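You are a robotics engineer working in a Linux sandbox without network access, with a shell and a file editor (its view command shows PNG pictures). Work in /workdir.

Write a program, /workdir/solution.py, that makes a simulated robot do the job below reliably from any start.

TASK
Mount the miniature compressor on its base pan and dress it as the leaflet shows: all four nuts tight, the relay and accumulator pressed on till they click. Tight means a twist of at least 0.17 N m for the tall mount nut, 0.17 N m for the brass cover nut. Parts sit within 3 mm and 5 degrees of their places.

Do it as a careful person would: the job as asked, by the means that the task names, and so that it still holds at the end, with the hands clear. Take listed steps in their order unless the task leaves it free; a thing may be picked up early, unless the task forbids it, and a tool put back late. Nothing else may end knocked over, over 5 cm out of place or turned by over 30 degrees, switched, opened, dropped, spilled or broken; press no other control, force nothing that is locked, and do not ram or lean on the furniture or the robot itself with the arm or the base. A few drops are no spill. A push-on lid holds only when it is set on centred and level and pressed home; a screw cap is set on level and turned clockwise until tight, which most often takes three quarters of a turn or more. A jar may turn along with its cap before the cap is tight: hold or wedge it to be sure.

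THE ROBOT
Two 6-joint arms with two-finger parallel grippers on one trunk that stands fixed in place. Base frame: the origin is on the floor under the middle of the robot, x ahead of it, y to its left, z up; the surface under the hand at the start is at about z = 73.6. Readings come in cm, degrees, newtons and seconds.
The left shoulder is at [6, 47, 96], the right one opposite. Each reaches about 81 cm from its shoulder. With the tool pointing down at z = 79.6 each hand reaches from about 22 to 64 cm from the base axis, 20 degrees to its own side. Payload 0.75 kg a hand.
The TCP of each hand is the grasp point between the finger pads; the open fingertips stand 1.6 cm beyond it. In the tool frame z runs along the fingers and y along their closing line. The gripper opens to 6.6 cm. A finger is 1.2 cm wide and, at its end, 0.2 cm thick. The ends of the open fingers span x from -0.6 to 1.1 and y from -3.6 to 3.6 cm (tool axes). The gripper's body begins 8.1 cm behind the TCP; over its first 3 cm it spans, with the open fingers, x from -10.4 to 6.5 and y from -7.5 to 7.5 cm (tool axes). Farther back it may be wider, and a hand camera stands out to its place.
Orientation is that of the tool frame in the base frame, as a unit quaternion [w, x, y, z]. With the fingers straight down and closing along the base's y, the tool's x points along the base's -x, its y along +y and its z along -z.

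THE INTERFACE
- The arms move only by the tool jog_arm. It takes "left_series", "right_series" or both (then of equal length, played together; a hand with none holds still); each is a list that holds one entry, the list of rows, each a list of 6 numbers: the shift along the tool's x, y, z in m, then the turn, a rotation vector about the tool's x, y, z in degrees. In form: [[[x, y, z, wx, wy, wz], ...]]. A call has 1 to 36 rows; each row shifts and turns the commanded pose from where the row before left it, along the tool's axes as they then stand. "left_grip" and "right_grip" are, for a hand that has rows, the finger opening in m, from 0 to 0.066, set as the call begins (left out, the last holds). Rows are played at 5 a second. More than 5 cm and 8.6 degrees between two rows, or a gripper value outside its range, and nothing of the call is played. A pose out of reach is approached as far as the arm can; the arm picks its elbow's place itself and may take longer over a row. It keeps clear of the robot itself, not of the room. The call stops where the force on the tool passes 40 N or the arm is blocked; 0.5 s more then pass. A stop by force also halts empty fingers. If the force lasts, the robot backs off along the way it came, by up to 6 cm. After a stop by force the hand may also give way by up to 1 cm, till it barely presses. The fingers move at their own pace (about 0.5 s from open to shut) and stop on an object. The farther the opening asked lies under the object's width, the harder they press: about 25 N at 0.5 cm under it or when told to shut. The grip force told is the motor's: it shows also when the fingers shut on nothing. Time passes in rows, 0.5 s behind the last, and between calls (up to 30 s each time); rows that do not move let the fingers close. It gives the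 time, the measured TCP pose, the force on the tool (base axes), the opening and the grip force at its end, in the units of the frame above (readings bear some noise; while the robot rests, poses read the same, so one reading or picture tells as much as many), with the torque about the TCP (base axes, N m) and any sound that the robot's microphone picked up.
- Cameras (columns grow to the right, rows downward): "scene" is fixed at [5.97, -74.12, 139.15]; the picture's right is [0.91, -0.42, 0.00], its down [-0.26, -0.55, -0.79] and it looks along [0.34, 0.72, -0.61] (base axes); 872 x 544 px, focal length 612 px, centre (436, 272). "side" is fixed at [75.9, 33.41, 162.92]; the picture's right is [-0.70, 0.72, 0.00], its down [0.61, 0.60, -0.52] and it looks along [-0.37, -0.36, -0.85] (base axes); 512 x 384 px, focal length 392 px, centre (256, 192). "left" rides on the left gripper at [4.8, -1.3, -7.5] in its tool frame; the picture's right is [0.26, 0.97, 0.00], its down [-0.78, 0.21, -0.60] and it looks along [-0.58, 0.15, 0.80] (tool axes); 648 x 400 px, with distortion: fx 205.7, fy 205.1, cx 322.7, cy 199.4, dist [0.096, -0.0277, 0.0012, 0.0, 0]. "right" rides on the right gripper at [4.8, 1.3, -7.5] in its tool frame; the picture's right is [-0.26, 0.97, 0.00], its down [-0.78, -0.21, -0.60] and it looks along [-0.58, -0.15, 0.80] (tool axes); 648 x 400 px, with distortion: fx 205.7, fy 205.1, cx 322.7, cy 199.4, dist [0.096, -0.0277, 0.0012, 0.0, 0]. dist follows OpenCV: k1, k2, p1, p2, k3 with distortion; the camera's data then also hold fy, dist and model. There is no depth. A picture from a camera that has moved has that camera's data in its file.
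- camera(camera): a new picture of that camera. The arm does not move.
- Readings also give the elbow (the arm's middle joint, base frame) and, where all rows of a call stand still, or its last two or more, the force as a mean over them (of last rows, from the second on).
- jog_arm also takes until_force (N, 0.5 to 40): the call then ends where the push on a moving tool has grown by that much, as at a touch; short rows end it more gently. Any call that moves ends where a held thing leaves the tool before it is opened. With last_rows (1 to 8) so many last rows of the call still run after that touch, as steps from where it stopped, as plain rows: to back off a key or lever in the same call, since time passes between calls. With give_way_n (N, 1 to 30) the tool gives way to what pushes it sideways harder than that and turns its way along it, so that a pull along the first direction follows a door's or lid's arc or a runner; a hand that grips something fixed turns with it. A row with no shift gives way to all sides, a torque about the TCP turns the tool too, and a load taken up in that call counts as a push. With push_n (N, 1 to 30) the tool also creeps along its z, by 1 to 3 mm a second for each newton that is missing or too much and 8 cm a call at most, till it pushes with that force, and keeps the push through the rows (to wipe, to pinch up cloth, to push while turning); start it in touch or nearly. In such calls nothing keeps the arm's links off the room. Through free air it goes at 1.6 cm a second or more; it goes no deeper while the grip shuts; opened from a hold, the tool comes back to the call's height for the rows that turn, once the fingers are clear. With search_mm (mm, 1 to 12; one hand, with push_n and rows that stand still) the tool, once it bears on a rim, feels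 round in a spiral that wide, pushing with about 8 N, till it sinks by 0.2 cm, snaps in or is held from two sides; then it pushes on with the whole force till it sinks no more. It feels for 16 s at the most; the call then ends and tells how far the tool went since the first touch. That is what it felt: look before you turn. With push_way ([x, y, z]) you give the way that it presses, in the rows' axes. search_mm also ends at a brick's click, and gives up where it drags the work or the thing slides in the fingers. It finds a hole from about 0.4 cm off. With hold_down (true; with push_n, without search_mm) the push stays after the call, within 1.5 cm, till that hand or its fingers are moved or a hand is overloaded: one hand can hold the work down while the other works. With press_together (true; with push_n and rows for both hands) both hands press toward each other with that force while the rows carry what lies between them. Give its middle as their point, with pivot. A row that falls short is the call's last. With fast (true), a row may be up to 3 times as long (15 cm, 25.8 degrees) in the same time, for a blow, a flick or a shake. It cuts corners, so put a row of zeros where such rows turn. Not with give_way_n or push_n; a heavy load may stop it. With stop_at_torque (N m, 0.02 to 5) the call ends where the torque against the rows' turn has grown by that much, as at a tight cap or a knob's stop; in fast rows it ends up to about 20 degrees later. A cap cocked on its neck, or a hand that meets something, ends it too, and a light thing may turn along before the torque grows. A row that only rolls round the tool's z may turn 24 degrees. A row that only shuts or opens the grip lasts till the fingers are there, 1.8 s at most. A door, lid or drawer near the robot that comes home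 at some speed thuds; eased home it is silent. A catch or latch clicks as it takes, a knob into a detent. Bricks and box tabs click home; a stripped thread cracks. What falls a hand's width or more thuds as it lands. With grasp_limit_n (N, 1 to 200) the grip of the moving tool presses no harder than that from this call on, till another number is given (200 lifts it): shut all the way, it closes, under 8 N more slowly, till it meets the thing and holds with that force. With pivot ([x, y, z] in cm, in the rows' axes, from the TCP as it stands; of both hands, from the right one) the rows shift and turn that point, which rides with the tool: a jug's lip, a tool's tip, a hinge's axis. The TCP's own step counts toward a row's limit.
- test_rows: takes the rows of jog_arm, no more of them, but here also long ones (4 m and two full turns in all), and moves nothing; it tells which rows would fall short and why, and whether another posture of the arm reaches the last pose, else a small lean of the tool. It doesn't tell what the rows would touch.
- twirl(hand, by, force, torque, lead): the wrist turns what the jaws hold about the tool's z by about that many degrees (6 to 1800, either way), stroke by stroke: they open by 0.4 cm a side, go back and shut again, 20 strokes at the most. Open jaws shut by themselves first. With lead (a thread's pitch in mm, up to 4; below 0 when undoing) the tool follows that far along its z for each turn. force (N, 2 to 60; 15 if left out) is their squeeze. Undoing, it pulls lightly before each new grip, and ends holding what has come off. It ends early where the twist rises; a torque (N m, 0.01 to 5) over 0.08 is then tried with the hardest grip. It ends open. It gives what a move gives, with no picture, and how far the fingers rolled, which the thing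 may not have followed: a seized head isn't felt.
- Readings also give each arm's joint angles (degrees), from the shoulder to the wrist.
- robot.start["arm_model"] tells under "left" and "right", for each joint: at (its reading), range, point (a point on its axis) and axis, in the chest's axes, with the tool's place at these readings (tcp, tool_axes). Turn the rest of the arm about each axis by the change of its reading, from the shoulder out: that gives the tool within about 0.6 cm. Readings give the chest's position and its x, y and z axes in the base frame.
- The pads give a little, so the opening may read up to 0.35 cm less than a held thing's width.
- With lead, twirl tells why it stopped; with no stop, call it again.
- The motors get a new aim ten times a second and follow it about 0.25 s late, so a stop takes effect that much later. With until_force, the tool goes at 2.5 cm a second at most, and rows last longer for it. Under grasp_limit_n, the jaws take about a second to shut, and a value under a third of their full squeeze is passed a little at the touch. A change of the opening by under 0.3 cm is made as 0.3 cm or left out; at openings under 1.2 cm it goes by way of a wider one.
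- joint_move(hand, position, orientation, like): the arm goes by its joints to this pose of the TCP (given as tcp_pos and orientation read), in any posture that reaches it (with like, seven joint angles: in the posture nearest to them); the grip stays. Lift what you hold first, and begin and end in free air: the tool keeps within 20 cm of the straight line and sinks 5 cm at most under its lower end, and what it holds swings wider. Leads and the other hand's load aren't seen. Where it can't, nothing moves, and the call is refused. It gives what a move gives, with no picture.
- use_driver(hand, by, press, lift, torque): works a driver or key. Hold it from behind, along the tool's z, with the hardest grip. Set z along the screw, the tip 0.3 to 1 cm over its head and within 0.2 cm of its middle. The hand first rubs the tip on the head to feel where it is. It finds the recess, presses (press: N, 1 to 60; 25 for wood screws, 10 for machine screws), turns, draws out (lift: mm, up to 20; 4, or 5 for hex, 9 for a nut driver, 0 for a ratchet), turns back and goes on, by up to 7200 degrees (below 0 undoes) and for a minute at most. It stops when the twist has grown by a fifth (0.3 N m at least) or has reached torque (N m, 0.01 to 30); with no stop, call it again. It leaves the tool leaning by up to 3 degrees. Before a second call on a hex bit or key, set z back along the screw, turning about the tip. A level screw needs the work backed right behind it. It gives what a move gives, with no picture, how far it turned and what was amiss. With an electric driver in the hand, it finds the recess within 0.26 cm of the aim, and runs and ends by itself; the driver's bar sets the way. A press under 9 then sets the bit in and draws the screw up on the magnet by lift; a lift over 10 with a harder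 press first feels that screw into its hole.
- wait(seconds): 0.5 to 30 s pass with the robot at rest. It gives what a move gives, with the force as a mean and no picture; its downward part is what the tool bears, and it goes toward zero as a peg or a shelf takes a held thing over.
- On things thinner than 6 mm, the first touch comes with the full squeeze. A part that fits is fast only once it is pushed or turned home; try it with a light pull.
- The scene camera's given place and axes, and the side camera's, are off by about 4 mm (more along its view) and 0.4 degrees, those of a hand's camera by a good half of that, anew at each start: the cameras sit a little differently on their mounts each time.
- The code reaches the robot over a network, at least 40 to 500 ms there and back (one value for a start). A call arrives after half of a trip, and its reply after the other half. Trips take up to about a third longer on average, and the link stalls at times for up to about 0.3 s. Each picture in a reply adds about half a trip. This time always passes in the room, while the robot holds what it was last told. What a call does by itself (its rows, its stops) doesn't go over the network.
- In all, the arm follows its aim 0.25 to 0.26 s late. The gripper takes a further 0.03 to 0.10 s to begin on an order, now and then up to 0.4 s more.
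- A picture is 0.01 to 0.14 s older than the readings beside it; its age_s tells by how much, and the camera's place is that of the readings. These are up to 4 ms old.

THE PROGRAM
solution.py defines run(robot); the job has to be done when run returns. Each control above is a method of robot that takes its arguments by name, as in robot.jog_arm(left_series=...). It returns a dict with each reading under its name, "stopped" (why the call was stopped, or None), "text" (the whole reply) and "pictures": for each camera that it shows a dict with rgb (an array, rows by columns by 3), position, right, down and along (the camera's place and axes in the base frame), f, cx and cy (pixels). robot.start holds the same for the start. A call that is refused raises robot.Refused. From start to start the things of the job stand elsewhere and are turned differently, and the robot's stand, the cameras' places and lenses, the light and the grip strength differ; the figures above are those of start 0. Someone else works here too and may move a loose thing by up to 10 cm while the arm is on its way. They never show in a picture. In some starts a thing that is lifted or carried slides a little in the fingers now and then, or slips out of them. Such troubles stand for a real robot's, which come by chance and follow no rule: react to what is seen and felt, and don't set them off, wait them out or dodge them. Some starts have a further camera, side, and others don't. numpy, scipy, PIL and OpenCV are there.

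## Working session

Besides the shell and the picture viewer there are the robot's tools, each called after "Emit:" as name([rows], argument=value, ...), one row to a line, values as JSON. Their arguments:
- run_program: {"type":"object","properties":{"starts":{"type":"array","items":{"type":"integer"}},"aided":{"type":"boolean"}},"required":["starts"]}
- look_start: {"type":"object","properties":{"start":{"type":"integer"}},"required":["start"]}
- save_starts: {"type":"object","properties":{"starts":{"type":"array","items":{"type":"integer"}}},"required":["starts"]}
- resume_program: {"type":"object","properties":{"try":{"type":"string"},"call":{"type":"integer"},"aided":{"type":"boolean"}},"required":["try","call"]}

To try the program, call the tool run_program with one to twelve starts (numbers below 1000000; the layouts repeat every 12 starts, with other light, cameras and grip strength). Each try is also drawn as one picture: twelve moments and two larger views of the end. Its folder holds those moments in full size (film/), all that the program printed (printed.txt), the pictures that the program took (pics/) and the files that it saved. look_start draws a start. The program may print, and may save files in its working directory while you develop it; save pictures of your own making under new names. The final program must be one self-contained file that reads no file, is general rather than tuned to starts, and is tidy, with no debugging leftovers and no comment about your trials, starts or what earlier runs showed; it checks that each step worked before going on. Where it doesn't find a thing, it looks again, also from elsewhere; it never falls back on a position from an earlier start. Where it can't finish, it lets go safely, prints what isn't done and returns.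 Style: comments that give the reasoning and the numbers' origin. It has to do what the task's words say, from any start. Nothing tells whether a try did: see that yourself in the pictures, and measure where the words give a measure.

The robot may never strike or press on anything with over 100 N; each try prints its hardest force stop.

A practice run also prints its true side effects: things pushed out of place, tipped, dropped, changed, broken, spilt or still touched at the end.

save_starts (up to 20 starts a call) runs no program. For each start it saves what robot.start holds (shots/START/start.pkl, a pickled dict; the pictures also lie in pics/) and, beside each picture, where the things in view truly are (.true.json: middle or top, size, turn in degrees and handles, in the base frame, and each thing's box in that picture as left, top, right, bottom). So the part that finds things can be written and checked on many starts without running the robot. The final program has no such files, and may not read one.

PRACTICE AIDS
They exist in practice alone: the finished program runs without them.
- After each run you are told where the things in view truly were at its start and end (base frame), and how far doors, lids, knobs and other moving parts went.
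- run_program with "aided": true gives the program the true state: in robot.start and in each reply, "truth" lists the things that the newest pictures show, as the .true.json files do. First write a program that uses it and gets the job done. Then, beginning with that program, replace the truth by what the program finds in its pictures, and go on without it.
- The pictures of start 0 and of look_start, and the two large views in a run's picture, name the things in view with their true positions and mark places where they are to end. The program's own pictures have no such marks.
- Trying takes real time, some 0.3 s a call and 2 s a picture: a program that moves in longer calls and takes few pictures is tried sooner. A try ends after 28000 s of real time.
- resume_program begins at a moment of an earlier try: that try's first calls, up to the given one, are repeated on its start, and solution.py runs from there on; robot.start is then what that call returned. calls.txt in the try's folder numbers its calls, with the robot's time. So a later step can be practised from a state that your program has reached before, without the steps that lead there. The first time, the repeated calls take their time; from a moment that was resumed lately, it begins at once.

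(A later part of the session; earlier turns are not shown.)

View /workdir/v/a.png

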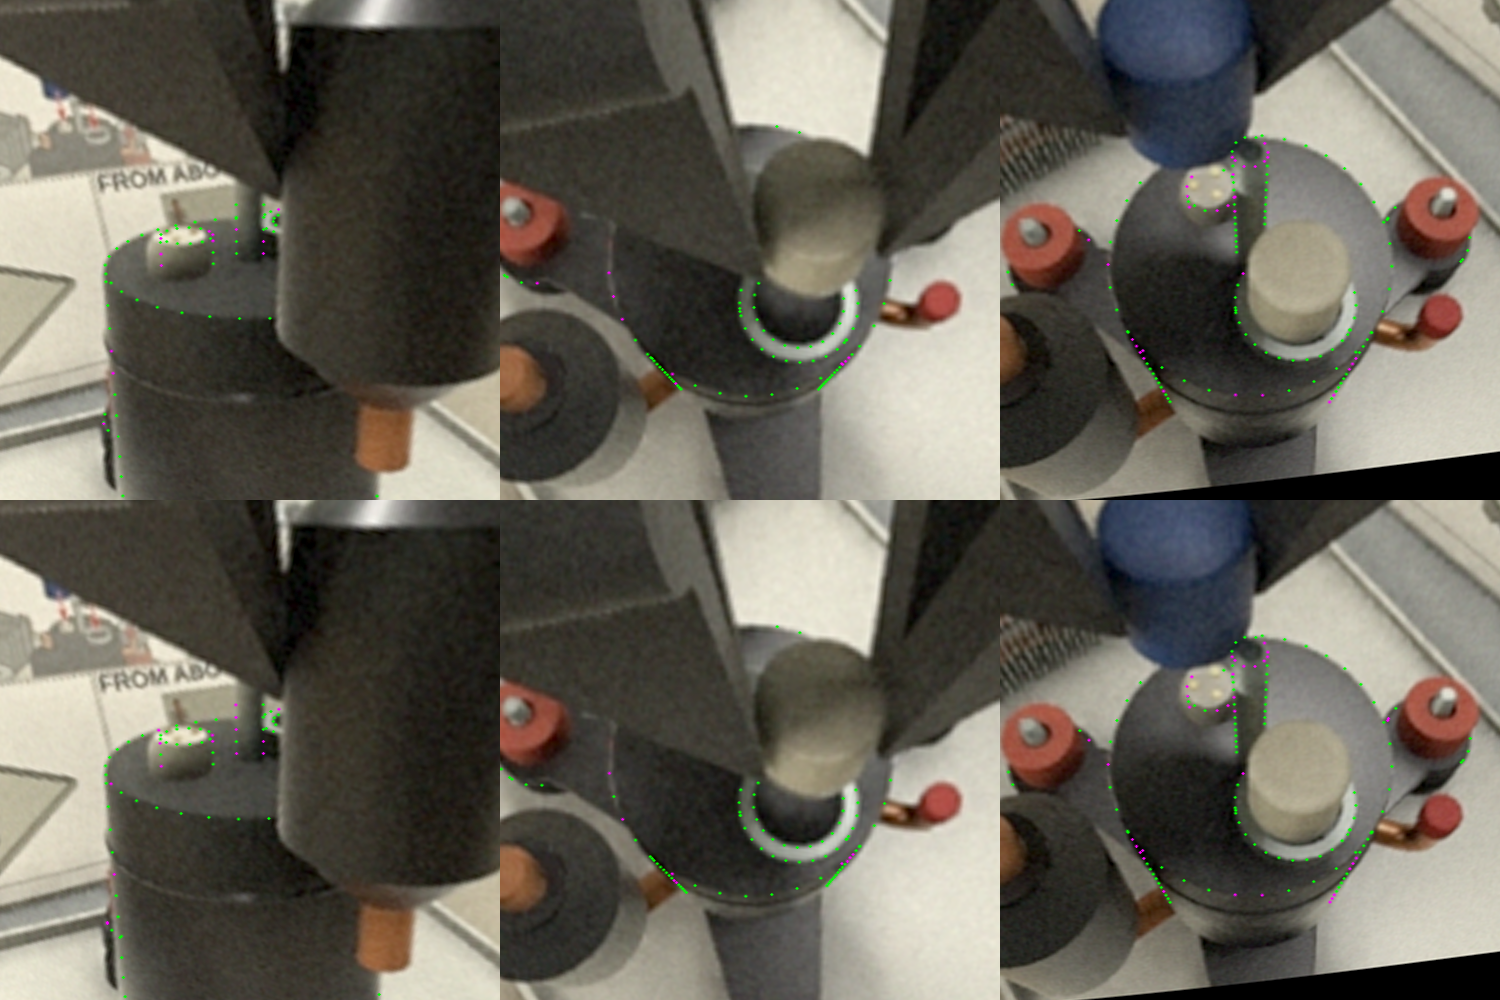

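```bash
cd /workdir && wc -l src/*.py dev/*.py && cat src/10_geometry.py src/20_gripper.py src/30_arm.py
```

```text
   162 src/10_geometry.py
    65 src/20_gripper.py
   183 src/30_arm.py
   183 src/40_views.py
   173 src/50_shapes.py
   138 src/55_fitting.py
   118 src/60_room.py
   202 src/70_hands.py
    40 dev/ba2.py
    49 dev/ba3.py
    20 dev/carve.py
    75 dev/devlib.py
    55 dev/e1.py
    34 dev/e10.py
    15 dev/e11.py
    28 dev/e2.py
    25 dev/e3.py
    32 dev/e4.py
    19 dev/e5.py
    46 dev/e6.py
    15 dev/e7.py
    22 dev/e8.py
    20 dev/e9.py
    11 dev/env.py
    40 dev/fitkin.py
    82 dev/kin.py
    13 dev/lag.py
    44 dev/lay.py
    38 dev/meas.py
    17 dev/plot.py
    11 dev/poses.py
    80 dev/sfm.py
    21 dev/stiff.py
    15 dev/t1.py
    16 dev/t2.py
    27 dev/t3.py
     8 dev/t4.py
    11 dev/t5.py
    21 dev/t6.py
    17 dev/t7.py
     8 dev/t8.py
    10 dev/tips.py
    17 dev/tips2.py
    22 dev/xlib.py
  2248 total
import functools
import itertools
import math

import cv2
import numpy as np
from scipy import ndimage, spatial

HANDS = ("left", "right")
OTHER = {"left": "right", "right": "left"}
UP = np.array([0.0, 0.0, 1.0])


class Trouble(Exception):
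    """A step did not work out; the caller looks again and retries, or gives the job up."""


# ---------------------------------------------------------------------------------------------
# Rigid geometry. Lengths are cm, angles degrees, poses 4 x 4 matrices in the base frame.
# ---------------------------------------------------------------------------------------------

def rot_x(deg):
    c, s = math.cos(math.radians(deg)), math.sin(math.radians(deg))
    return np.array([[1, 0, 0], [0, c, -s], [0, s, c]])


def rot_y(deg):
    c, s = math.cos(math.radians(deg)), math.sin(math.radians(deg))
    return np.array([[c, 0, s], [0, 1, 0], [-s, 0, c]])


def rot_z(deg):
    c, s = math.cos(math.radians(deg)), math.sin(math.radians(deg))
    return np.array([[c, -s, 0], [s, c, 0], [0, 0, 1]])


def rot(vector):
    """The rotation matrix of a rotation vector."""
    return cv2.Rodrigues(np.radians(np.asarray(vector, float)))[0]


def rotvec(R):
    """The rotation vector of a rotation matrix."""
    v = np.array([R[2, 1] - R[1, 2], R[0, 2] - R[2, 0], R[1, 0] - R[0, 1]]) / 2
    sine, cosine = norm(v), (R[0, 0] + R[1, 1] + R[2, 2] - 1) / 2
    if sine < 1e-9:
        return np.degrees(v if cosine > 0 else cv2.Rodrigues(np.array(R[:3, :3]))[0].ravel())
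    return v * (math.degrees(math.atan2(sine, cosine)) / sine)


def pose(R=None, p=(0, 0, 0)):
    T = np.eye(4)
    if R is not None:
        T[:3, :3] = R
    T[:3, 3] = p
    return T


def inverse(T):
    return pose(T[:3, :3].T, -T[:3, :3].T @ T[:3, 3])


def apply(T, points):
    return np.asarray(points, float) @ T[:3, :3].T + T[:3, 3]


def shifted(T, by):
    return pose(T[:3, :3], T[:3, 3] + by)


def between(A, B, t):
    """The pose a share t of the way from A to B."""
    turn = rotvec(A[:3, :3].T @ B[:3, :3])
    return pose(A[:3, :3] @ rot(turn * t), A[:3, 3] + t * (B[:3, 3] - A[:3, 3]))


def norm(v):
    return math.sqrt(float(np.dot(v, v)))


def unit(v):
    v = np.asarray(v, float)
    return v / np.maximum(np.linalg.norm(v, axis=-1, keepdims=True), 1e-12)


def angle(a, b):
    return math.degrees(math.acos(np.clip(np.dot(unit(a), unit(b)), -1, 1)))


def wrap(deg):
    return (deg + 180) % 360 - 180


def heading(v):
    return math.degrees(math.atan2(v[1], v[0]))


def swing(a, b):
    """The least rotation that takes direction a to direction b."""
    axis = np.cross(a, b)
    if norm(axis) < 1e-9:
        axis = np.cross(a, [1, 0, 0] if abs(a[0]) < 0.9 else [0, 1, 0])
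    return rot(unit(axis) * angle(a, b))


# ---------------------------------------------------------------------------------------------
# Kinematics. The link lengths and joint ranges are those of robot.start["arm_model"]; the
# third of its seven joints is fixed and left out here.
# ---------------------------------------------------------------------------------------------

MIRROR = {"left": -1.0, "right": 1.0}
UPPER_ARM = np.array([5.955, 0.0, 30.0])
FOREARM = 30.0
WRIST_TO_TCP = 19.97
# A few degrees inside the ranges; the elbow is straight at 11 degrees and is kept bent.
JOINT_LOW = np.array([-170.0, -100.0, 22.0, -170.0, -100.0, -171.0])
JOINT_HIGH = np.array([170.0, 68.5, 165.0, 170.0, 122.0, 171.0])
MOVING_JOINTS = [0, 1, 3, 4, 5, 6]


class Chain:
    """Forward and inverse kinematics of one arm, whose three wrist axes meet in a point."""

    def __init__(self, hand, shoulder):
        self.sign, self.shoulder = MIRROR[hand], np.asarray(shoulder, float)

    def links(self, q):
        """The elbow, the wrist and the tool pose at the joint angles q."""
        R = rot_z(self.sign * q[0]) @ rot_y(q[1])
        elbow = self.shoulder + R @ UPPER_ARM
        R = R @ rot_y(q[2])
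        wrist = elbow + FOREARM * R[:, 2]
        R = R @ rot_z(self.sign * q[3]) @ rot_y(q[4]) @ rot_z(self.sign * q[5])
        return elbow, wrist, pose(R, wrist + WRIST_TO_TCP * R[:, 2])

    def forward(self, q):
        return self.links(q)[2]

    def solve(self, T, flipped=False, strict=True):
        """The joint angles for a tool pose, with the wrist bent one way or (flipped) the
        other. None where it is out of reach, unless strict is off."""
        w = T[:3, 3] - WRIST_TO_TCP * T[:3, 2] - self.shoulder
        upper, crank = norm(UPPER_ARM), math.degrees(math.atan2(UPPER_ARM[0], UPPER_ARM[2]))
        cosine = (np.dot(w, w) - upper ** 2 - FOREARM ** 2) / (2 * upper * FOREARM)
        if abs(cosine) > 1 and strict:
            return None
        bend = math.acos(max(-1.0, min(1.0, cosine)))
        waist = heading(w)
        shoulder = math.degrees(math.atan2(math.hypot(w[0], w[1]), w[2])
                                - math.atan2(FOREARM * math.sin(bend), upper + FOREARM * math.cos(bend))) - crank
        elbow = math.degrees(bend) + crank
        M = (rot_z(waist) @ rot_y(shoulder + elbow)).T @ T[:3, :3]
        pitch = math.degrees(math.acos(max(-1.0, min(1.0, M[2, 2]))))
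        twist, roll = heading(M[:2, 2]), heading((-M[2, 0], M[2, 1]))
        if flipped:
            twist, pitch, roll = wrap(twist + 180), -pitch, wrap(roll + 180)
        q = np.array([self.sign * waist, shoulder, elbow, self.sign * twist, pitch, self.sign * roll])
        if strict and not ((q >= JOINT_LOW).all() and (q <= JOINT_HIGH).all()):
            return None
        return q


# ---------------------------------------------------------------------------------------------
# Convex bodies, and the gripper as a set of them.
# ---------------------------------------------------------------------------------------------

class Solid:
    """A convex body: its corners, and its faces as rows (outward normal, offset)."""

    def __init__(self, corners, faces=None):
        self.corners = np.asarray(corners, float)
        if faces is None:
            faces = np.unique(spatial.ConvexHull(self.corners).equations.round(4), axis=0)
        self.faces = faces

    def middle(self):
        return self.corners.mean(0)

    def radius(self):
        return np.linalg.norm(self.corners - self.middle, axis=1).max()

    def at(self, T):
        return Solid(apply(T, self.corners), self.faces @ inverse(T))


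def slab(xs, ys, zs):
    return list(itertools.product(xs, ys, zs))


def ring(radius, z, count=12, centre=(0, 0)):
    a = np.arange(count) * (2 * math.pi / count)
    return np.column_stack([centre[0] + radius * np.cos(a), centre[1] + radius * np.sin(a), np.full(count, z)])


def stacked(solids):
    """The faces of several solids in one array, and the row at which each solid begins."""
    return np.vstack([s.faces for s in solids]), np.cumsum([0] + [len(s.faces) for s in solids[:-1]])


FULLY_OPEN = 6.6
FINGERTIP = 1.6
PAD = np.array([0.32, 0.0, 1.15])    # where the fingers take hold, in the tool frame


@functools.lru_cache(maxsize=None)
def gripper_solids(opening_mm):
    """The gripper in the tool frame, fingers first. The sizes are the robot's data, filled in
    from pictures of one hand taken by the other."""
    solids = []
    for side in (-1, 1):
        def across(*ys):
            return [side * (opening_mm / 20 + y) for y in ys]
        solids.append(Solid(slab((-0.2, 0.85), across(0, 0.2), [FINGERTIP])
                            + slab((-2.75, 2.85), across(0.5, 3.05), (-4.8, -7.3))))
    solids.append(Solid(slab((-4.0, 3.3), (-7.5, 7.5), (-7.3, -11))))      # slide
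    solids.append(Solid(slab((3.3, 6.5), (-2.3, 2.3), (-7.1, -10))))       # hand camera
    solids.append(Solid(slab((-12.0, -4.0), (-2.4, 2.4), (-9.6, -15))))    # bracket opposite it
    solids.append(Solid(np.vstack([ring(4.2, -10, 8), ring(4.2, -23, 8)])))  # wrist
    return solids


def gripper(opening):
    return gripper_solids(round(10 * opening))


# ---------------------------------------------------------------------------------------------
# One arm: its readings, their calibration, and moves that allow for its soft joints.
# ---------------------------------------------------------------------------------------------

# The unknown errors of an arm, with the spread to be expected of each: joint zeros, sag of four
# joints under gravity, the base's shift and lean, the hand camera's turn and shift on its mount.
ERROR_SPREAD = np.array([3.0] * 6 + [0.3] * 4 + [0.3] * 3 + [0.2] * 2 + [0.25] * 3 + [0.3] * 3)
# Measured on the arms in free air: a joint's command leads its reading by its gravity load times
# the first figure, and by the second (friction) in the way it last moved.
GRAVITY_LEAD = np.array([0.0, -1.16, -0.5, -0.4, -0.2, 0.0])
FRICTION_LEAD = np.array([0.08, 0.88, 0.42, 0.12, 0.24, 0.12])
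STIFFNESS = np.array([90.0, 300.0, 260.0, 25.0, 80.0, 12.0])    # N m per radian
# A row may be 5 cm and 8.6 degrees long.
ROW_SHIFT, ROW_TURN = 4.5, 8.2


def gravity_loads(q):
    """The share of its greatest gravity load that each joint bears."""
    upper, fore, twist, pitch = np.radians([q[1] + 11, q[1] + q[2], q[3], q[4]])
    return np.array([0, 0.6 * (math.sin(upper) + math.sin(fore)), math.sin(fore),
                     -math.sin(pitch) * math.sin(fore) * math.sin(twist),
                     math.cos(pitch) * math.sin(fore) * math.cos(twist) + math.sin(pitch) * math.cos(fore), 0])


def row_count(A, B, shift=ROW_SHIFT, turn=ROW_TURN):
    D = inverse(A) @ B
    return max(1, math.ceil(norm(D[:3, 3]) / shift), math.ceil(norm(rotvec(D)) / turn))


def eased(count):
    """Shares of a way for count full rows, with shorter ones at the ends so that nothing swings."""
    steps = np.array([0.5] + [1.0] * (count - 1) + [0.4, 0.1])
    return np.cumsum(steps) / steps.sum()


class Arm:
    def __init__(self, robot, hand):
        self.robot, self.hand = robot, hand
        self.chain = Chain(hand, [6, -47 * MIRROR[hand], 96])
        self.mounts = []
        self.set_errors(np.zeros(len(ERROR_SPREAD)))
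        self.note(robot.start)
        self.command = self.q.copy()
        self.command_known = False
        self.way, self.trim = np.zeros(6), np.zeros(6)
        self.held, self.hold = None, None

    # Readings

    def note(self, reply):
        """The tool's pose is told more finely than the joint angles, so these are taken from it."""
        w, *xyz = reply[self.hand + "_orientation"]
        R = spatial.transform.Rotation.from_quat([*xyz, w]).as_matrix()
        flipped = reply[self.hand + "_joint angles"][5] < 0
        self.q = self.chain.solve(pose(R, reply[self.hand + "_tcp_pos"]), flipped, strict=False)
        self.opening = reply[self.hand + "_gripper_width"]
        self.force = np.array(reply[self.hand + "_force"], float)
        self.moment = np.array(reply[self.hand + "_moment"], float)
        return reply

    def set_errors(self, errors):
        self.errors = errors
        shoulder = self.chain.shoulder
        self.base = pose(rot([*errors[13:15], 0]), shoulder + errors[10:13]) @ pose(None, -shoulder)
        self.mount_error = pose(rot(errors[15:18]), errors[18:21])

    def joint_errors(self, q):
        """What the joints truly stand beyond their readings q."""
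        return self.errors[:6] + gravity_loads(q) * [0, *self.errors[6:10], 0]

    def tool_at(self, q):
        return self.base @ self.chain.forward(q + self.joint_errors(q))

    def camera_at(self, q):
        return self.tool_at(q) @ self.mount @ self.mount_error

    @property
    def tool(self):
        return self.tool_at(self.q)

    def joints_for(self, T, strict=True):
        """The readings at which the tool truly stands at T; None where it cannot."""
        q = self.chain.solve(inverse(self.base) @ T, strict=strict)
        return None if q is None else q - self.joint_errors(q - self.errors[:6])

    def jacobian(self, q, point):
        """How a point of the tool shifts (cm) and the tool turns with a degree of each joint."""
        T = self.chain.forward(q)
        moved = [self.chain.forward(q + step) for step in 1e-3 * np.eye(6)]
        return np.array([[*(apply(U, point) - apply(T, point)), *rotvec(U[:3, :3] @ T[:3, :3].T)] for U in moved]).T / 1e-3

    def look(self):
        """A picture from this hand's camera."""
        picture = self.robot.camera(camera=self.hand)["pictures"][self.hand]
        u, _, vt = np.linalg.svd(np.column_stack([picture["right"], picture["down"], picture["along"]]))
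        told = pose(u @ vt, picture["position"])
        if len(self.mounts) < 12:
            # Readings are rounded, so the camera's nominal mount is a mean over the first pictures.
            self.mounts.append(inverse(self.chain.forward(self.q)) @ told)
            self.mount = np.mean(self.mounts, axis=0)
        return View(self, picture, told)

    # Moves

    def play(self, commands, opening=None, **options):
        """Send joint commands as rows. It ends early where the robot stops a call."""
        if opening is not None:
            options[self.hand + "_grip"] = min(0.066, max(0.0, opening / 100))
        rows, T = [], self.chain.forward(self.command)
        for q in commands:
            start, end = T, self.chain.forward(q)
            count = row_count(start, end)
            for i in range(1, count + 1):
                step = inverse(T) @ between(start, end, i / count)
                rows.append(np.concatenate([step[:3, 3] / 100, rotvec(step)]).round(7).tolist())
                T = T @ step
        self.command = np.array(commands[-1])
        for first in range(0, len(rows), 36):
            reply = self.note(self.robot.jog_arm(**{self.hand + "_series": [rows[first:first + 36]]}, **options))
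            if reply["stopped"]:
                self.lose_command()
                break
        return reply

    def lose_command(self):
        """After the robot has steered by itself, its command is taken to be where it stands."""
        self.command = self.q + GRAVITY_LEAD * gravity_loads(self.q) + self.trim
        self.command_known = False

    def restate(self, q):
        """Rows are relative, so they carry any error in the command on; a joint move sets it anew."""
        T = self.chain.forward(q)
        x, y, z, w = spatial.transform.Rotation.from_matrix(T[:3, :3]).as_quat().tolist()
        self.note(self.robot.joint_move(hand=self.hand, position=T[:3, 3].tolist(), orientation=[w, x, y, z],
                                        like=np.insert(q, 2, 0.0).tolist()))
        self.command, self.command_known = np.array(q, float), True

    def follow(self, goals, free=True, **options):
        """Pass through these joint readings. Each joint's command leads by what gravity and
        friction take; part of what a move through free air still misses is added to the next."""
        last, commands = self.q, []
        for q in goals:
            self.way = np.clip(self.way + (q - last) / 0.2, -1, 1)
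            last = q
            commands.append(q + GRAVITY_LEAD * gravity_loads(q) + FRICTION_LEAD * self.way + self.trim)
        reply = self.play(commands, **options)
        if free and not reply["stopped"]:
            self.trim = np.clip(self.trim + 0.4 * (goals[-1] - self.q), -1.5, 1.5)
        return reply

    def glide(self, T, pace=1.0, start=None, **options):
        """Go straight to T, by pace cm a row."""
        start = self.tool if start is None else start
        shares = eased(row_count(start, T, pace, min(ROW_TURN, 5 * pace)))
        return self.follow([self.joints_for(between(start, T, t), strict=False) for t in shares], **options)

    def miss(self, T, point=PAD):
        return apply(self.tool, point) - apply(T, point)

    def nudge(self, shift, point):
        """A small level step, made by waist and wrist alone: shoulder and elbow stick."""
        J = self.jacobian(self.q, point) * np.array([[10, 10, 0, 1, 1, 1]]).T
        change = np.zeros(6)
        change[[0, 3, 4, 5]] = np.linalg.lstsq(J[:, [0, 3, 4, 5]], [*(10 * shift[:2]), 0, 0, 0, 0], rcond=None)[0]
        self.trim += 0.5 * change
        self.play([self.command + change])

    def settle(self, T, point=PAD, within=0.06, within_height=0.2):
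        """Correct in free air until the given point of the tool is where T has it. A move
        scatters by 0.7 mm sideways and 2 mm in height, so this takes a few tries."""
        for _ in range(10):
            miss = self.miss(T, point)
            if abs(miss[2]) > within_height:
                self.glide(T, 0.4)
            elif norm(miss[:2]) > within:
                self.nudge(-0.9 * miss, point)
            else:
                break

    def set_opening(self, opening, **options):
        return self.play([self.command] * 4, opening, **options)
```

```bash
cd /workdir && cat src/40_views.py src/50_shapes.py
```

```text
# ---------------------------------------------------------------------------------------------
# Pictures from the hand cameras, and the arms' calibration from them.
# ---------------------------------------------------------------------------------------------

class View:
    def __init__(self, arm, picture, told):
        self.arm, self.told, self.opening = arm, told, arm.opening
        self.rgb = np.ascontiguousarray(picture["rgb"], np.uint8)
        self.focal = np.array([picture["f"], picture.get("fy", picture["f"])], float)
        # The given centre counts from the picture's corner, array indices from a pixel's middle.
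        self.centre = np.array([picture["cx"], picture["cy"]], float) - 0.5
        self.dist = np.array(picture.get("dist", np.zeros(5)), float)
        self.locate()

    def locate(self):
        """Place the camera by the arm's present calibration."""
        self.q = self.arm.chain.solve(self.told @ inverse(self.arm.mount), strict=False)
        self.tool = self.arm.tool_at(self.q)
        self.camera = self.arm.camera_at(self.q)
        self.eye = self.camera[:3, 3]

    def project(self, points):
        """Pixels of points; those behind the camera or far outside its field get -1000."""
        c = (np.asarray(points, float) - self.eye) @ self.camera[:3, :3]
        depth = np.maximum(c[..., 2], 1e-3)
        x, y = c[..., 0] / depth, c[..., 1] / depth
        r2 = x * x + y * y
        k1, k2, p1, p2, k3 = self.dist
        radial = 1 + r2 * (k1 + r2 * (k2 + r2 * k3))
        uv = np.stack([x * radial + 2 * p1 * x * y + p2 * (r2 + 2 * x * x),
                       y * radial + 2 * p2 * x * y + p1 * (r2 + 2 * y * y)], axis=-1) * self.focal + self.centre
        return np.where((r2 < 3.2)[..., None], uv, -1000.0)

    def colours(self, uv):
        """The picture's colours at a two-dimensional array of pixels."""
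        return cv2.remap(self.rgb, uv.astype(np.float32), None, cv2.INTER_LINEAR,
                         borderMode=cv2.BORDER_REPLICATE).astype(np.float32)

    def slopes(self, pixels):
        """Pixels as x / z and y / z in the camera's frame."""
        K = np.array([[self.focal[0], 0, self.centre[0]], [0, self.focal[1], self.centre[1]], [0, 0, 1]])
        return cv2.undistortPointsIter(np.asarray(pixels, float).reshape(-1, 1, 2), K, self.dist,
                                       None, None, (3, 30, 1e-8)).reshape(-1, 2)

    def free_mask(self, margin=4):
        """The pixels that the hand's own fingers leave free."""
        mask = np.ones(self.rgb.shape[:2], np.uint8)
        share = np.linspace(0, 1, 25)[:, None, None, None]
        for finger in gripper(self.opening)[:2]:
            corners = apply(self.tool, finger.corners)
            uv = self.project((share * corners[:, None] + (1 - share) * corners).reshape(-1, 3))
            cv2.fillConvexPoly(mask, cv2.convexHull(uv[uv[:, 0] > -999].round().astype(np.int32)), 0)
        return cv2.erode(mask, np.ones((2 * margin + 1,) * 2, np.uint8), borderValue=0)


class Features:
    """The small SIFT features of a view, and their matches with those of other views."""

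    def __init__(self, view):
        # The square root brings out the pattern of the dim floor.
        grey = np.sqrt(255.0 * cv2.cvtColor(view.rgb, cv2.COLOR_RGB2GRAY)).astype(np.uint8)
        sift = cv2.SIFT_create(contrastThreshold=0.008, enable_precise_upscale=True)
        keys = [key for key in sift.detect(grey, view.free_mask(6)) if key.size < 10]
        keys, descriptors = sift.compute(grey, sorted(keys, key=lambda key: -key.response)[:800])
        if len(keys) < 2:
            keys, descriptors = [cv2.KeyPoint(0, 0, 1)] * 2, np.ones((2, 128), np.float32)
        self.view = view
        self.slopes = view.slopes([key.pt for key in keys])
        self.descriptors = np.sqrt(descriptors / descriptors.sum(1, keepdims=True))
        self.alike = {}

    def rays(self, which):
        return unit(np.column_stack([self.slopes[which], np.ones(len(which))])) @ self.view.camera[:3, :3].T

    def matches(self, other, clearness, gate):
        """Rows (ratio, own number, other number) of mutual best matches whose runner-up is
        clearly worse and whose rays pass each other within gate degrees."""
        if other not in self.alike:
            likeness = self.descriptors @ other.descriptors.T
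            best = likeness.argmax(1)
            own = np.flatnonzero(likeness.argmax(0)[best] == np.arange(len(best)))
            gaps = np.sqrt(np.maximum(2 + 2 * np.partition(-likeness[own], 1, axis=1)[:, :2], 1e-9))
            self.alike[other] = gaps[:, 0] / gaps[:, 1], own, best[own]
        ratio, own, theirs = self.alike[other]
        planes = unit(np.cross(other.view.eye - self.view.eye, self.rays(own)))
        keep = (ratio < clearness) & (np.abs((planes * other.rays(theirs)).sum(1)) < math.radians(gate))
        return zip(ratio[keep], own[keep], theirs[keep])


def feature_tracks(features, clearness, gate):
    """For each spot of the room, {view number: feature number}. The clearest matches are joined
    first, and none that would put a spot twice into one view."""
    links = sorted((ratio, i, a, j, b) for i, j in itertools.combinations(range(len(features)), 2)
                   for ratio, a, b in features[i].matches(features[j], clearness, gate))
    track_of = {}
    for _, i, a, j, b in links:
        one, two = track_of.setdefault((i, a), {i: a}), track_of.setdefault((j, b), {j: b})
        if one.keys().isdisjoint(two):
            one.update(two)
            track_of.update(dict.fromkeys(two.items(), one))
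    return list({id(track): track for track in track_of.values() if len(track) >= 3}.values())


def camera_derivatives(arms, views):
    """How each camera shifts and turns (radians, own axes) with each error of the arms."""
    size, step = len(ERROR_SPREAD), 1e-3
    derivatives = np.zeros((len(views), 6, size * len(arms)))
    for n, arm in enumerate(arms):
        errors = arm.errors
        for k in range(size):
            arm.set_errors(errors + step * np.eye(size)[k])
            for i, view in enumerate(views):
                if view.arm is arm:
                    T = arm.camera_at(view.q)
                    derivatives[i, :3, n * size + k] = (T[:3, 3] - view.eye) / step
                    derivatives[i, 3:, n * size + k] = np.radians(rotvec(inverse(view.camera) @ T)) / step
        arm.set_errors(errors)
    return derivatives


def calibrate(arms, features, gate):
    """Bundle adjustment: find the arms' errors with which all views agree on where the spots of
    the room are. The cameras are off by less than gate degrees beforehand. Returns the
    well-fixed spots."""
    views = [f.view for f in features]
    tracks = feature_tracks(features, 0.75 if gate > 2 else 0.9, gate)
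    if len(tracks) < 30:
        raise Trouble("too little detail in the pictures to calibrate the arms")
    spot = np.array([n for n, track in enumerate(tracks) for _ in track])
    seen_in = np.array([i for track in tracks for i in track])
    slopes = np.array([features[i].slopes[k] for track in tracks for i, k in track.items()])
    firsts = np.flatnonzero(np.diff(spot, prepend=-1))
    prior = 1 / np.tile(ERROR_SPREAD, len(arms)) ** 2
    focal, noise = views[0].focal[0], 0.4

    def per_spot(values):
        return np.add.reduceat(values, firsts)

    spots = None
    for round_number in range(14 if gate > 2 else 6):
        for view in views:
            view.locate()
        cameras = np.array([view.camera for view in views])[seen_in]
        R, eyes = cameras[:, :3, :3], cameras[:, :3, 3]
        rays = unit(np.einsum("nij,nj->ni", R, np.column_stack([slopes, np.ones(len(slopes))])))
        if round_number in (0, 3, 6):
            # Intersect the rays; a faint pull to 50 cm keeps nearly parallel ones in front.
            across = np.eye(3) - rays[:, :, None] * rays[:, None, :]
            pull = 2e-5 * gate ** 2 * 0.3 ** round_number
            spots = np.linalg.solve(per_spot(across + pull * np.eye(3)),
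                                    per_spot(across @ eyes[..., None] + pull * (eyes + 50 * rays)[..., None]))[..., 0]
            derivatives = camera_derivatives(arms, views)[seen_in]
        c = np.einsum("ni,nij->nj", spots[spot] - eyes, R)
        depth = np.maximum(c[:, 2:], 3)
        misses = (c[:, :2] / depth - slopes) * focal
        miss = np.linalg.norm(misses, axis=1)
        weight = (c[:, 2] > 3) / noise / np.sqrt(1 + (miss / max(noise, 3 * gate * 0.6 ** round_number)) ** 2)
        J = np.zeros((len(c), 2, 3))
        J[:, 0, 0] = J[:, 1, 1] = 1
        J[:, :, 2] = -c[:, :2] / depth
        J *= (weight * focal / depth[:, 0])[:, None, None]
        by_spot = J @ R.transpose(0, 2, 1)
        by_error = np.concatenate([-by_spot, np.cross(J, c[:, None, :])], axis=2) @ derivatives
        misses = (misses * weight[:, None])[..., None]
        # The spots are eliminated (Schur complement), which leaves a small system in the errors.
        spread = np.linalg.inv(per_spot(by_spot.transpose(0, 2, 1) @ by_spot) + 1e-3 * np.eye(3))
        coupling = per_spot(by_error.transpose(0, 2, 1) @ by_spot)
        spot_slope = per_spot(by_spot.transpose(0, 2, 1) @ misses)
        reduced = coupling @ spread
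        A = by_error.reshape(-1, len(prior))
        errors = np.concatenate([arm.errors for arm in arms])
        change = -np.linalg.solve(A.T @ A + np.diag(prior) - np.tensordot(reduced, coupling, ([0, 2], [0, 2])),
                                  A.T @ misses.ravel() + prior * errors - (reduced @ spot_slope).sum(0)[:, 0])
        spots -= (spread @ (spot_slope + (change @ coupling)[..., None]))[..., 0]
        for arm, own in zip(arms, np.split(errors + change, len(arms))):
            arm.set_errors(own)
    for view in views:
        view.locate()
    fixed = (np.maximum.reduceat(miss, firsts) < 1.2) & (np.trace(spread, axis1=1, axis2=2) < 0.25)
    log("calibration", gate, len(tracks), fixed.sum(), np.median(miss), np.bincount(seen_in[miss < 1]))
    return spots[fixed]


# ---------------------------------------------------------------------------------------------
# The kit's things as edge models. Their sizes were measured in calibrated close-up pictures.
# ---------------------------------------------------------------------------------------------

class Shape:
    """A thing in its own frame: points on its edges, the round flanks whose outline depends on
    the viewer, and the convex solids that it fills."""

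    def __init__(self, spacing):
        self.spacing = spacing
        self.points, self.ways, self.flanks = np.zeros((0, 3)), np.zeros((0, 3)), np.zeros((0, 5))
        self.solids, self.skin = [], np.zeros((0, 3))

    def shares(self, length, least=1):
        count = max(least, round(length / self.spacing))
        return (np.arange(count)[:, None] + 0.5) / count

    def add_edge(self, points, ways):
        self.points = np.vstack([self.points, points])
        self.ways = np.vstack([self.ways, np.broadcast_to(unit(ways), np.shape(points))])
        return self

    def line(self, a, b):
        way = np.subtract(b, a)
        return self.add_edge(a + way * self.shares(norm(way)), way)

    def frame(self, xs, ys, z):
        for x in xs:
            self.line((x, ys[0], z), (x, ys[1], z))
        for y in ys:
            self.line((xs[0], y, z), (xs[1], y, z))
        return self

    def circle(self, radius, z, centre=(0, 0)):
        points = ring(radius, z, len(self.shares(2 * math.pi * radius, 10)), centre)
        return self.add_edge(points, np.cross(UP, points - [*centre, z]))

    def turned(self, profile, centre=(0, 0), rims=(0, -1)):
        """A convex body of revolution from (radius, z) pairs; rims are those that show as edges."""
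        for i in rims:
            self.circle(*profile[i], centre)
        for (r0, z0), (r1, z1) in zip(profile, profile[1:]):
            self.flanks = np.vstack([self.flanks] + [[*centre, z0 + t * (z1 - z0), r0 + t * (r1 - r0),
                                                      (r1 - r0) / (z1 - z0)] for t in self.shares(z1 - z0)[:, 0]])
            for t in np.linspace(0, 1, 2 + int((z1 - z0) / 1.2)):
                radius = r0 + t * (r1 - r0)
                self.skin = np.vstack([self.skin, ring(radius, z0 + t * (z1 - z0), 4 + int(8 * radius), centre)])
        self.solids.append(Solid(np.vstack([ring(r, z, 16, centre) for r, z in profile])))
        return self

    def block(self, xs, ys, zs, turn=0.0):
        """A box that hides and obstructs, without edges of its own."""
        R = rot_z(turn).T
        self.solids.append(Solid(slab(xs, ys, zs) @ R))
        top = slab(*[np.linspace(a, b, 2 + int((b - a) / 0.9)) for a, b in (xs, ys)], zs[1:])
        self.skin = np.vstack([self.skin, top @ R])
        return self

    def edges(self, eye):
        """Points on the edges and outlines as seen from eye, and the edges' directions there."""
        x, y, z, radius, slope = self.flanks.T
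        cosine = (radius + slope * (eye[2] - z)) / np.maximum(np.hypot(eye[0] - x, eye[1] - y), 1e-6)
        shown = np.abs(cosine) < 1
        points, ways = [self.points], [self.ways]
        for side in (-1, 1):
            a = np.arctan2(eye[1] - y, eye[0] - x) + side * np.arccos(np.clip(cosine, -1, 1))
            points.append(np.column_stack([x + radius * np.cos(a), y + radius * np.sin(a), z])[shown])
            ways.append(unit(np.column_stack([slope * np.cos(a), slope * np.sin(a), np.ones(len(a))]))[shown])
        return np.vstack(points), np.vstack(ways)


class Kind:
    """A kind of loose part. All are round; the frame is at the middle, with z toward the top.
    holds are the part's poses in the tool frame for the ways to grip it: across its girth at
    grip_height, with the tool leaning by steps of 10 degrees, or by its two ends."""

    def __init__(self, name, radius, height, grip_height, shape, rubber=False):
        self.name, self.radius, self.height, self.shape = name, radius, height, shape
        self.rubber = rubber
        self.foot = np.array([0, 0, -height / 2])
        self.holds = [pose(rot_y(180 + lean), PAD) @ pose(None, -grip_height * UP) for lean in range(0, 360, 10)]
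        if height < 3:
            self.holds += [pose(rot_x(90), PAD), pose(rot_x(-90), PAD)]
        self.spins = [pose(rot_z(spin)) for spin in range(0, 360, 15)]

    def width(self, hold):
        return self.height if abs(hold[1, 2]) > 0.7 else 2 * self.radius


MOUNT = Kind("rubber mount", 1.5, 1.8, 0.2, Shape(0.3).turned([(1.49, -0.9), (1.49, 0.9)])
             .circle(0.44, -0.9).circle(0.44, 0.9), rubber=True)
BUSH = Kind("red bush", 1.15, 1.6, 0.25, Shape(0.25).turned([(1.13, -0.78), (1.13, 0.78)])
            .circle(0.43, -0.78).circle(0.43, 0.78), rubber=True)
TALL_NUT = Kind("tall nut", 1.25, 2.6, 0.8, Shape(0.25).turned([(0.8, -1.3), (0.8, -0.2)])
                .turned([(1.21, -0.2), (1.21, 1.28)]).circle(0.31, -1.3).circle(0.31, 1.3))
BRASS_NUT = Kind("brass nut", 1.2, 1.6, 0.35, Shape(0.25).turned([(0.7, -0.8), (0.7, -0.38)])
                 .turned([(1.18, -0.38), (1.18, 0.78)]).circle(0.26, -0.8).circle(0.26, 0.8))
PROTECTOR = Kind("protector", 0.85, 2.0, 0.45, Shape(0.2).turned([(0.78, -1.0), (0.78, -0.62)], rims=[0])
                 .turned([(0.85, -0.62), (0.85, 0.98)]))
RELAY = Kind("relay", 1.05, 2.1, 0.3, Shape(0.25).turned([(1.05, -1.05), (1.05, 0.93), (0.93, 1.05)], rims=[0, 1])
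             .circle(0.55, -1.05))
COVER = Kind("cover", 2.9, 3.0, 0.3, Shape(0.45).turned([(2.9, -1.5), (2.9, 1.3), (2.7, 1.5)], rims=[0, 1])
             .circle(0.33, 1.5))
# The accumulator's lower end is the one with the collar and the thicker tube.
ACCUMULATOR = Kind("accumulator", 1.6, 8.2, 0.5, Shape(0.15).turned([(0.42, -4.1), (0.42, -3.1)], rims=[0])
                   .turned([(0.72, -3.1), (0.72, -2.85)], rims=[0])
                   .turned([(0.62, -2.85), (1.57, -2.1), (1.57, 2.15), (0.45, 3.0)], rims=[])
                   .turned([(0.35, 3.0), (0.35, 4.1)]))

# The board's frame is at the middle of its top, x away from the robot. The pan's is at the
# middle of its underside, the compressor's under its axis, both with x as the leaflet has them.
BOARD_HALF, BOARD_THICKNESS = np.array([14.5, 36.0]), 0.9
HOLDER = np.array([-9.5, -18.5])
BOARD = Shape(1.5).frame((-14.5, 14.5), (-36, 36), 0).turned([(1.35, 0), (1.35, 1.4)], HOLDER)
BOARD.skin = np.vstack([BOARD.skin, Shape(0.5).frame((-14.5, 14.5), (-36, 36), 0).points])

PAN_HALF, PAN_FLOOR, PAN_RIM = np.array([9.5, 12.0]), 1.2, 1.8
STUD_CIRCLE = np.array([-1.0, -1.5, 0.0])
FEET = ring(7.2, 0, 3)
STUD_TOP = 5.7


def pan_shape():
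    shape = Shape(0.8).frame((-9.5, 9.5), (-12, 12), PAN_RIM).frame((-9.2, 9.2), (-11.7, 11.7), PAN_RIM)
    shape.solids.append(Solid(slab((-9.5, 9.5), (-12, 12), (0, PAN_FLOOR))))
    for turn, (x, y) in zip((0, 90, 180, 270), [PAN_HALF, PAN_HALF[::-1]] * 2):
        shape.block((x - 0.3, x), (-y, y), (PAN_FLOOR, PAN_RIM), turn)
    shape.block((-9, 9), (8.9, 11.5), (PAN_FLOOR, 5.0))    # the coil
    shape.spacing = 0.3
    for stud in (STUD_CIRCLE + FEET)[:, :2]:
        shape.turned([(0.38, PAN_FLOOR), (0.38, 4.75)], stud, rims=[])
        shape.turned([(0.3, 4.75), (0.3, STUD_TOP)], stud, rims=[1])
    return shape


BODY_RADIUS, BODY_TOP, FOOT_THICKNESS, CENTRE_STUD_TOP = 2.9, 7.8, 0.2, 11.6
POST, POCKET, SOCKET = (0, 1.35), (0, -1.5), (-5.1, 0)
POST_TOP, POCKET_TOP, SOCKET_TOP = 8.5, 8.4, 3.3


def compressor_shape():
    shape = Shape(0.5).turned([(2.8, 0.3), (2.87, BODY_TOP)], rims=[1])
    for turn, foot in zip((0, 120, 240), FEET[:, :2]):
        shape.turned([(1.4, 0), (1.4, FOOT_THICKNESS)], foot, rims=[1]).circle(0.47, FOOT_THICKNESS, foot)
        shape.block((2.5, 6.4), (-1.2, 1.2), (0, FOOT_THICKNESS + 0.1), turn)
    shape.block((2.8, 4.2), (-0.5, 0.5), (4.5, 7.6), -45)    # the red-capped tube
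    shape.spacing = 0.25
    shape.turned([(0.27, BODY_TOP), (0.27, CENTRE_STUD_TOP)], rims=[1])
    shape.turned([(0.5, BODY_TOP), (0.5, POST_TOP)], POST, rims=[1])
    shape.turned([(1.13, BODY_TOP), (1.13, POCKET_TOP)], POCKET, rims=[1]).circle(0.86, POCKET_TOP, POCKET)
    return shape.turned([(0.8, 2.0), (0.8, SOCKET_TOP)], SOCKET, rims=[1]).circle(0.45, SOCKET_TOP, SOCKET)


PAN = pan_shape()
# Unlike the others, it matters how the compressor is turned about its axis in the hand.
COMPRESSOR = Kind("compressor", BODY_RADIUS, CENTRE_STUD_TOP, 5.5, compressor_shape())
COMPRESSOR.holds = [hold @ spin for hold in COMPRESSOR.holds if hold[2, 2] < -0.4 for spin in COMPRESSOR.spins]
COMPRESSOR.spins, COMPRESSOR.foot = [np.eye(4)], np.zeros(3)


class Thing:
    def __init__(self, shape, T, kind=None):
        self.shape, self.T, self.kind = shape, T, kind

    @property
    def at(self):
        return self.T[:3, 3]

    @property
    def axis(self):
        return self.T[:3, 2]
```

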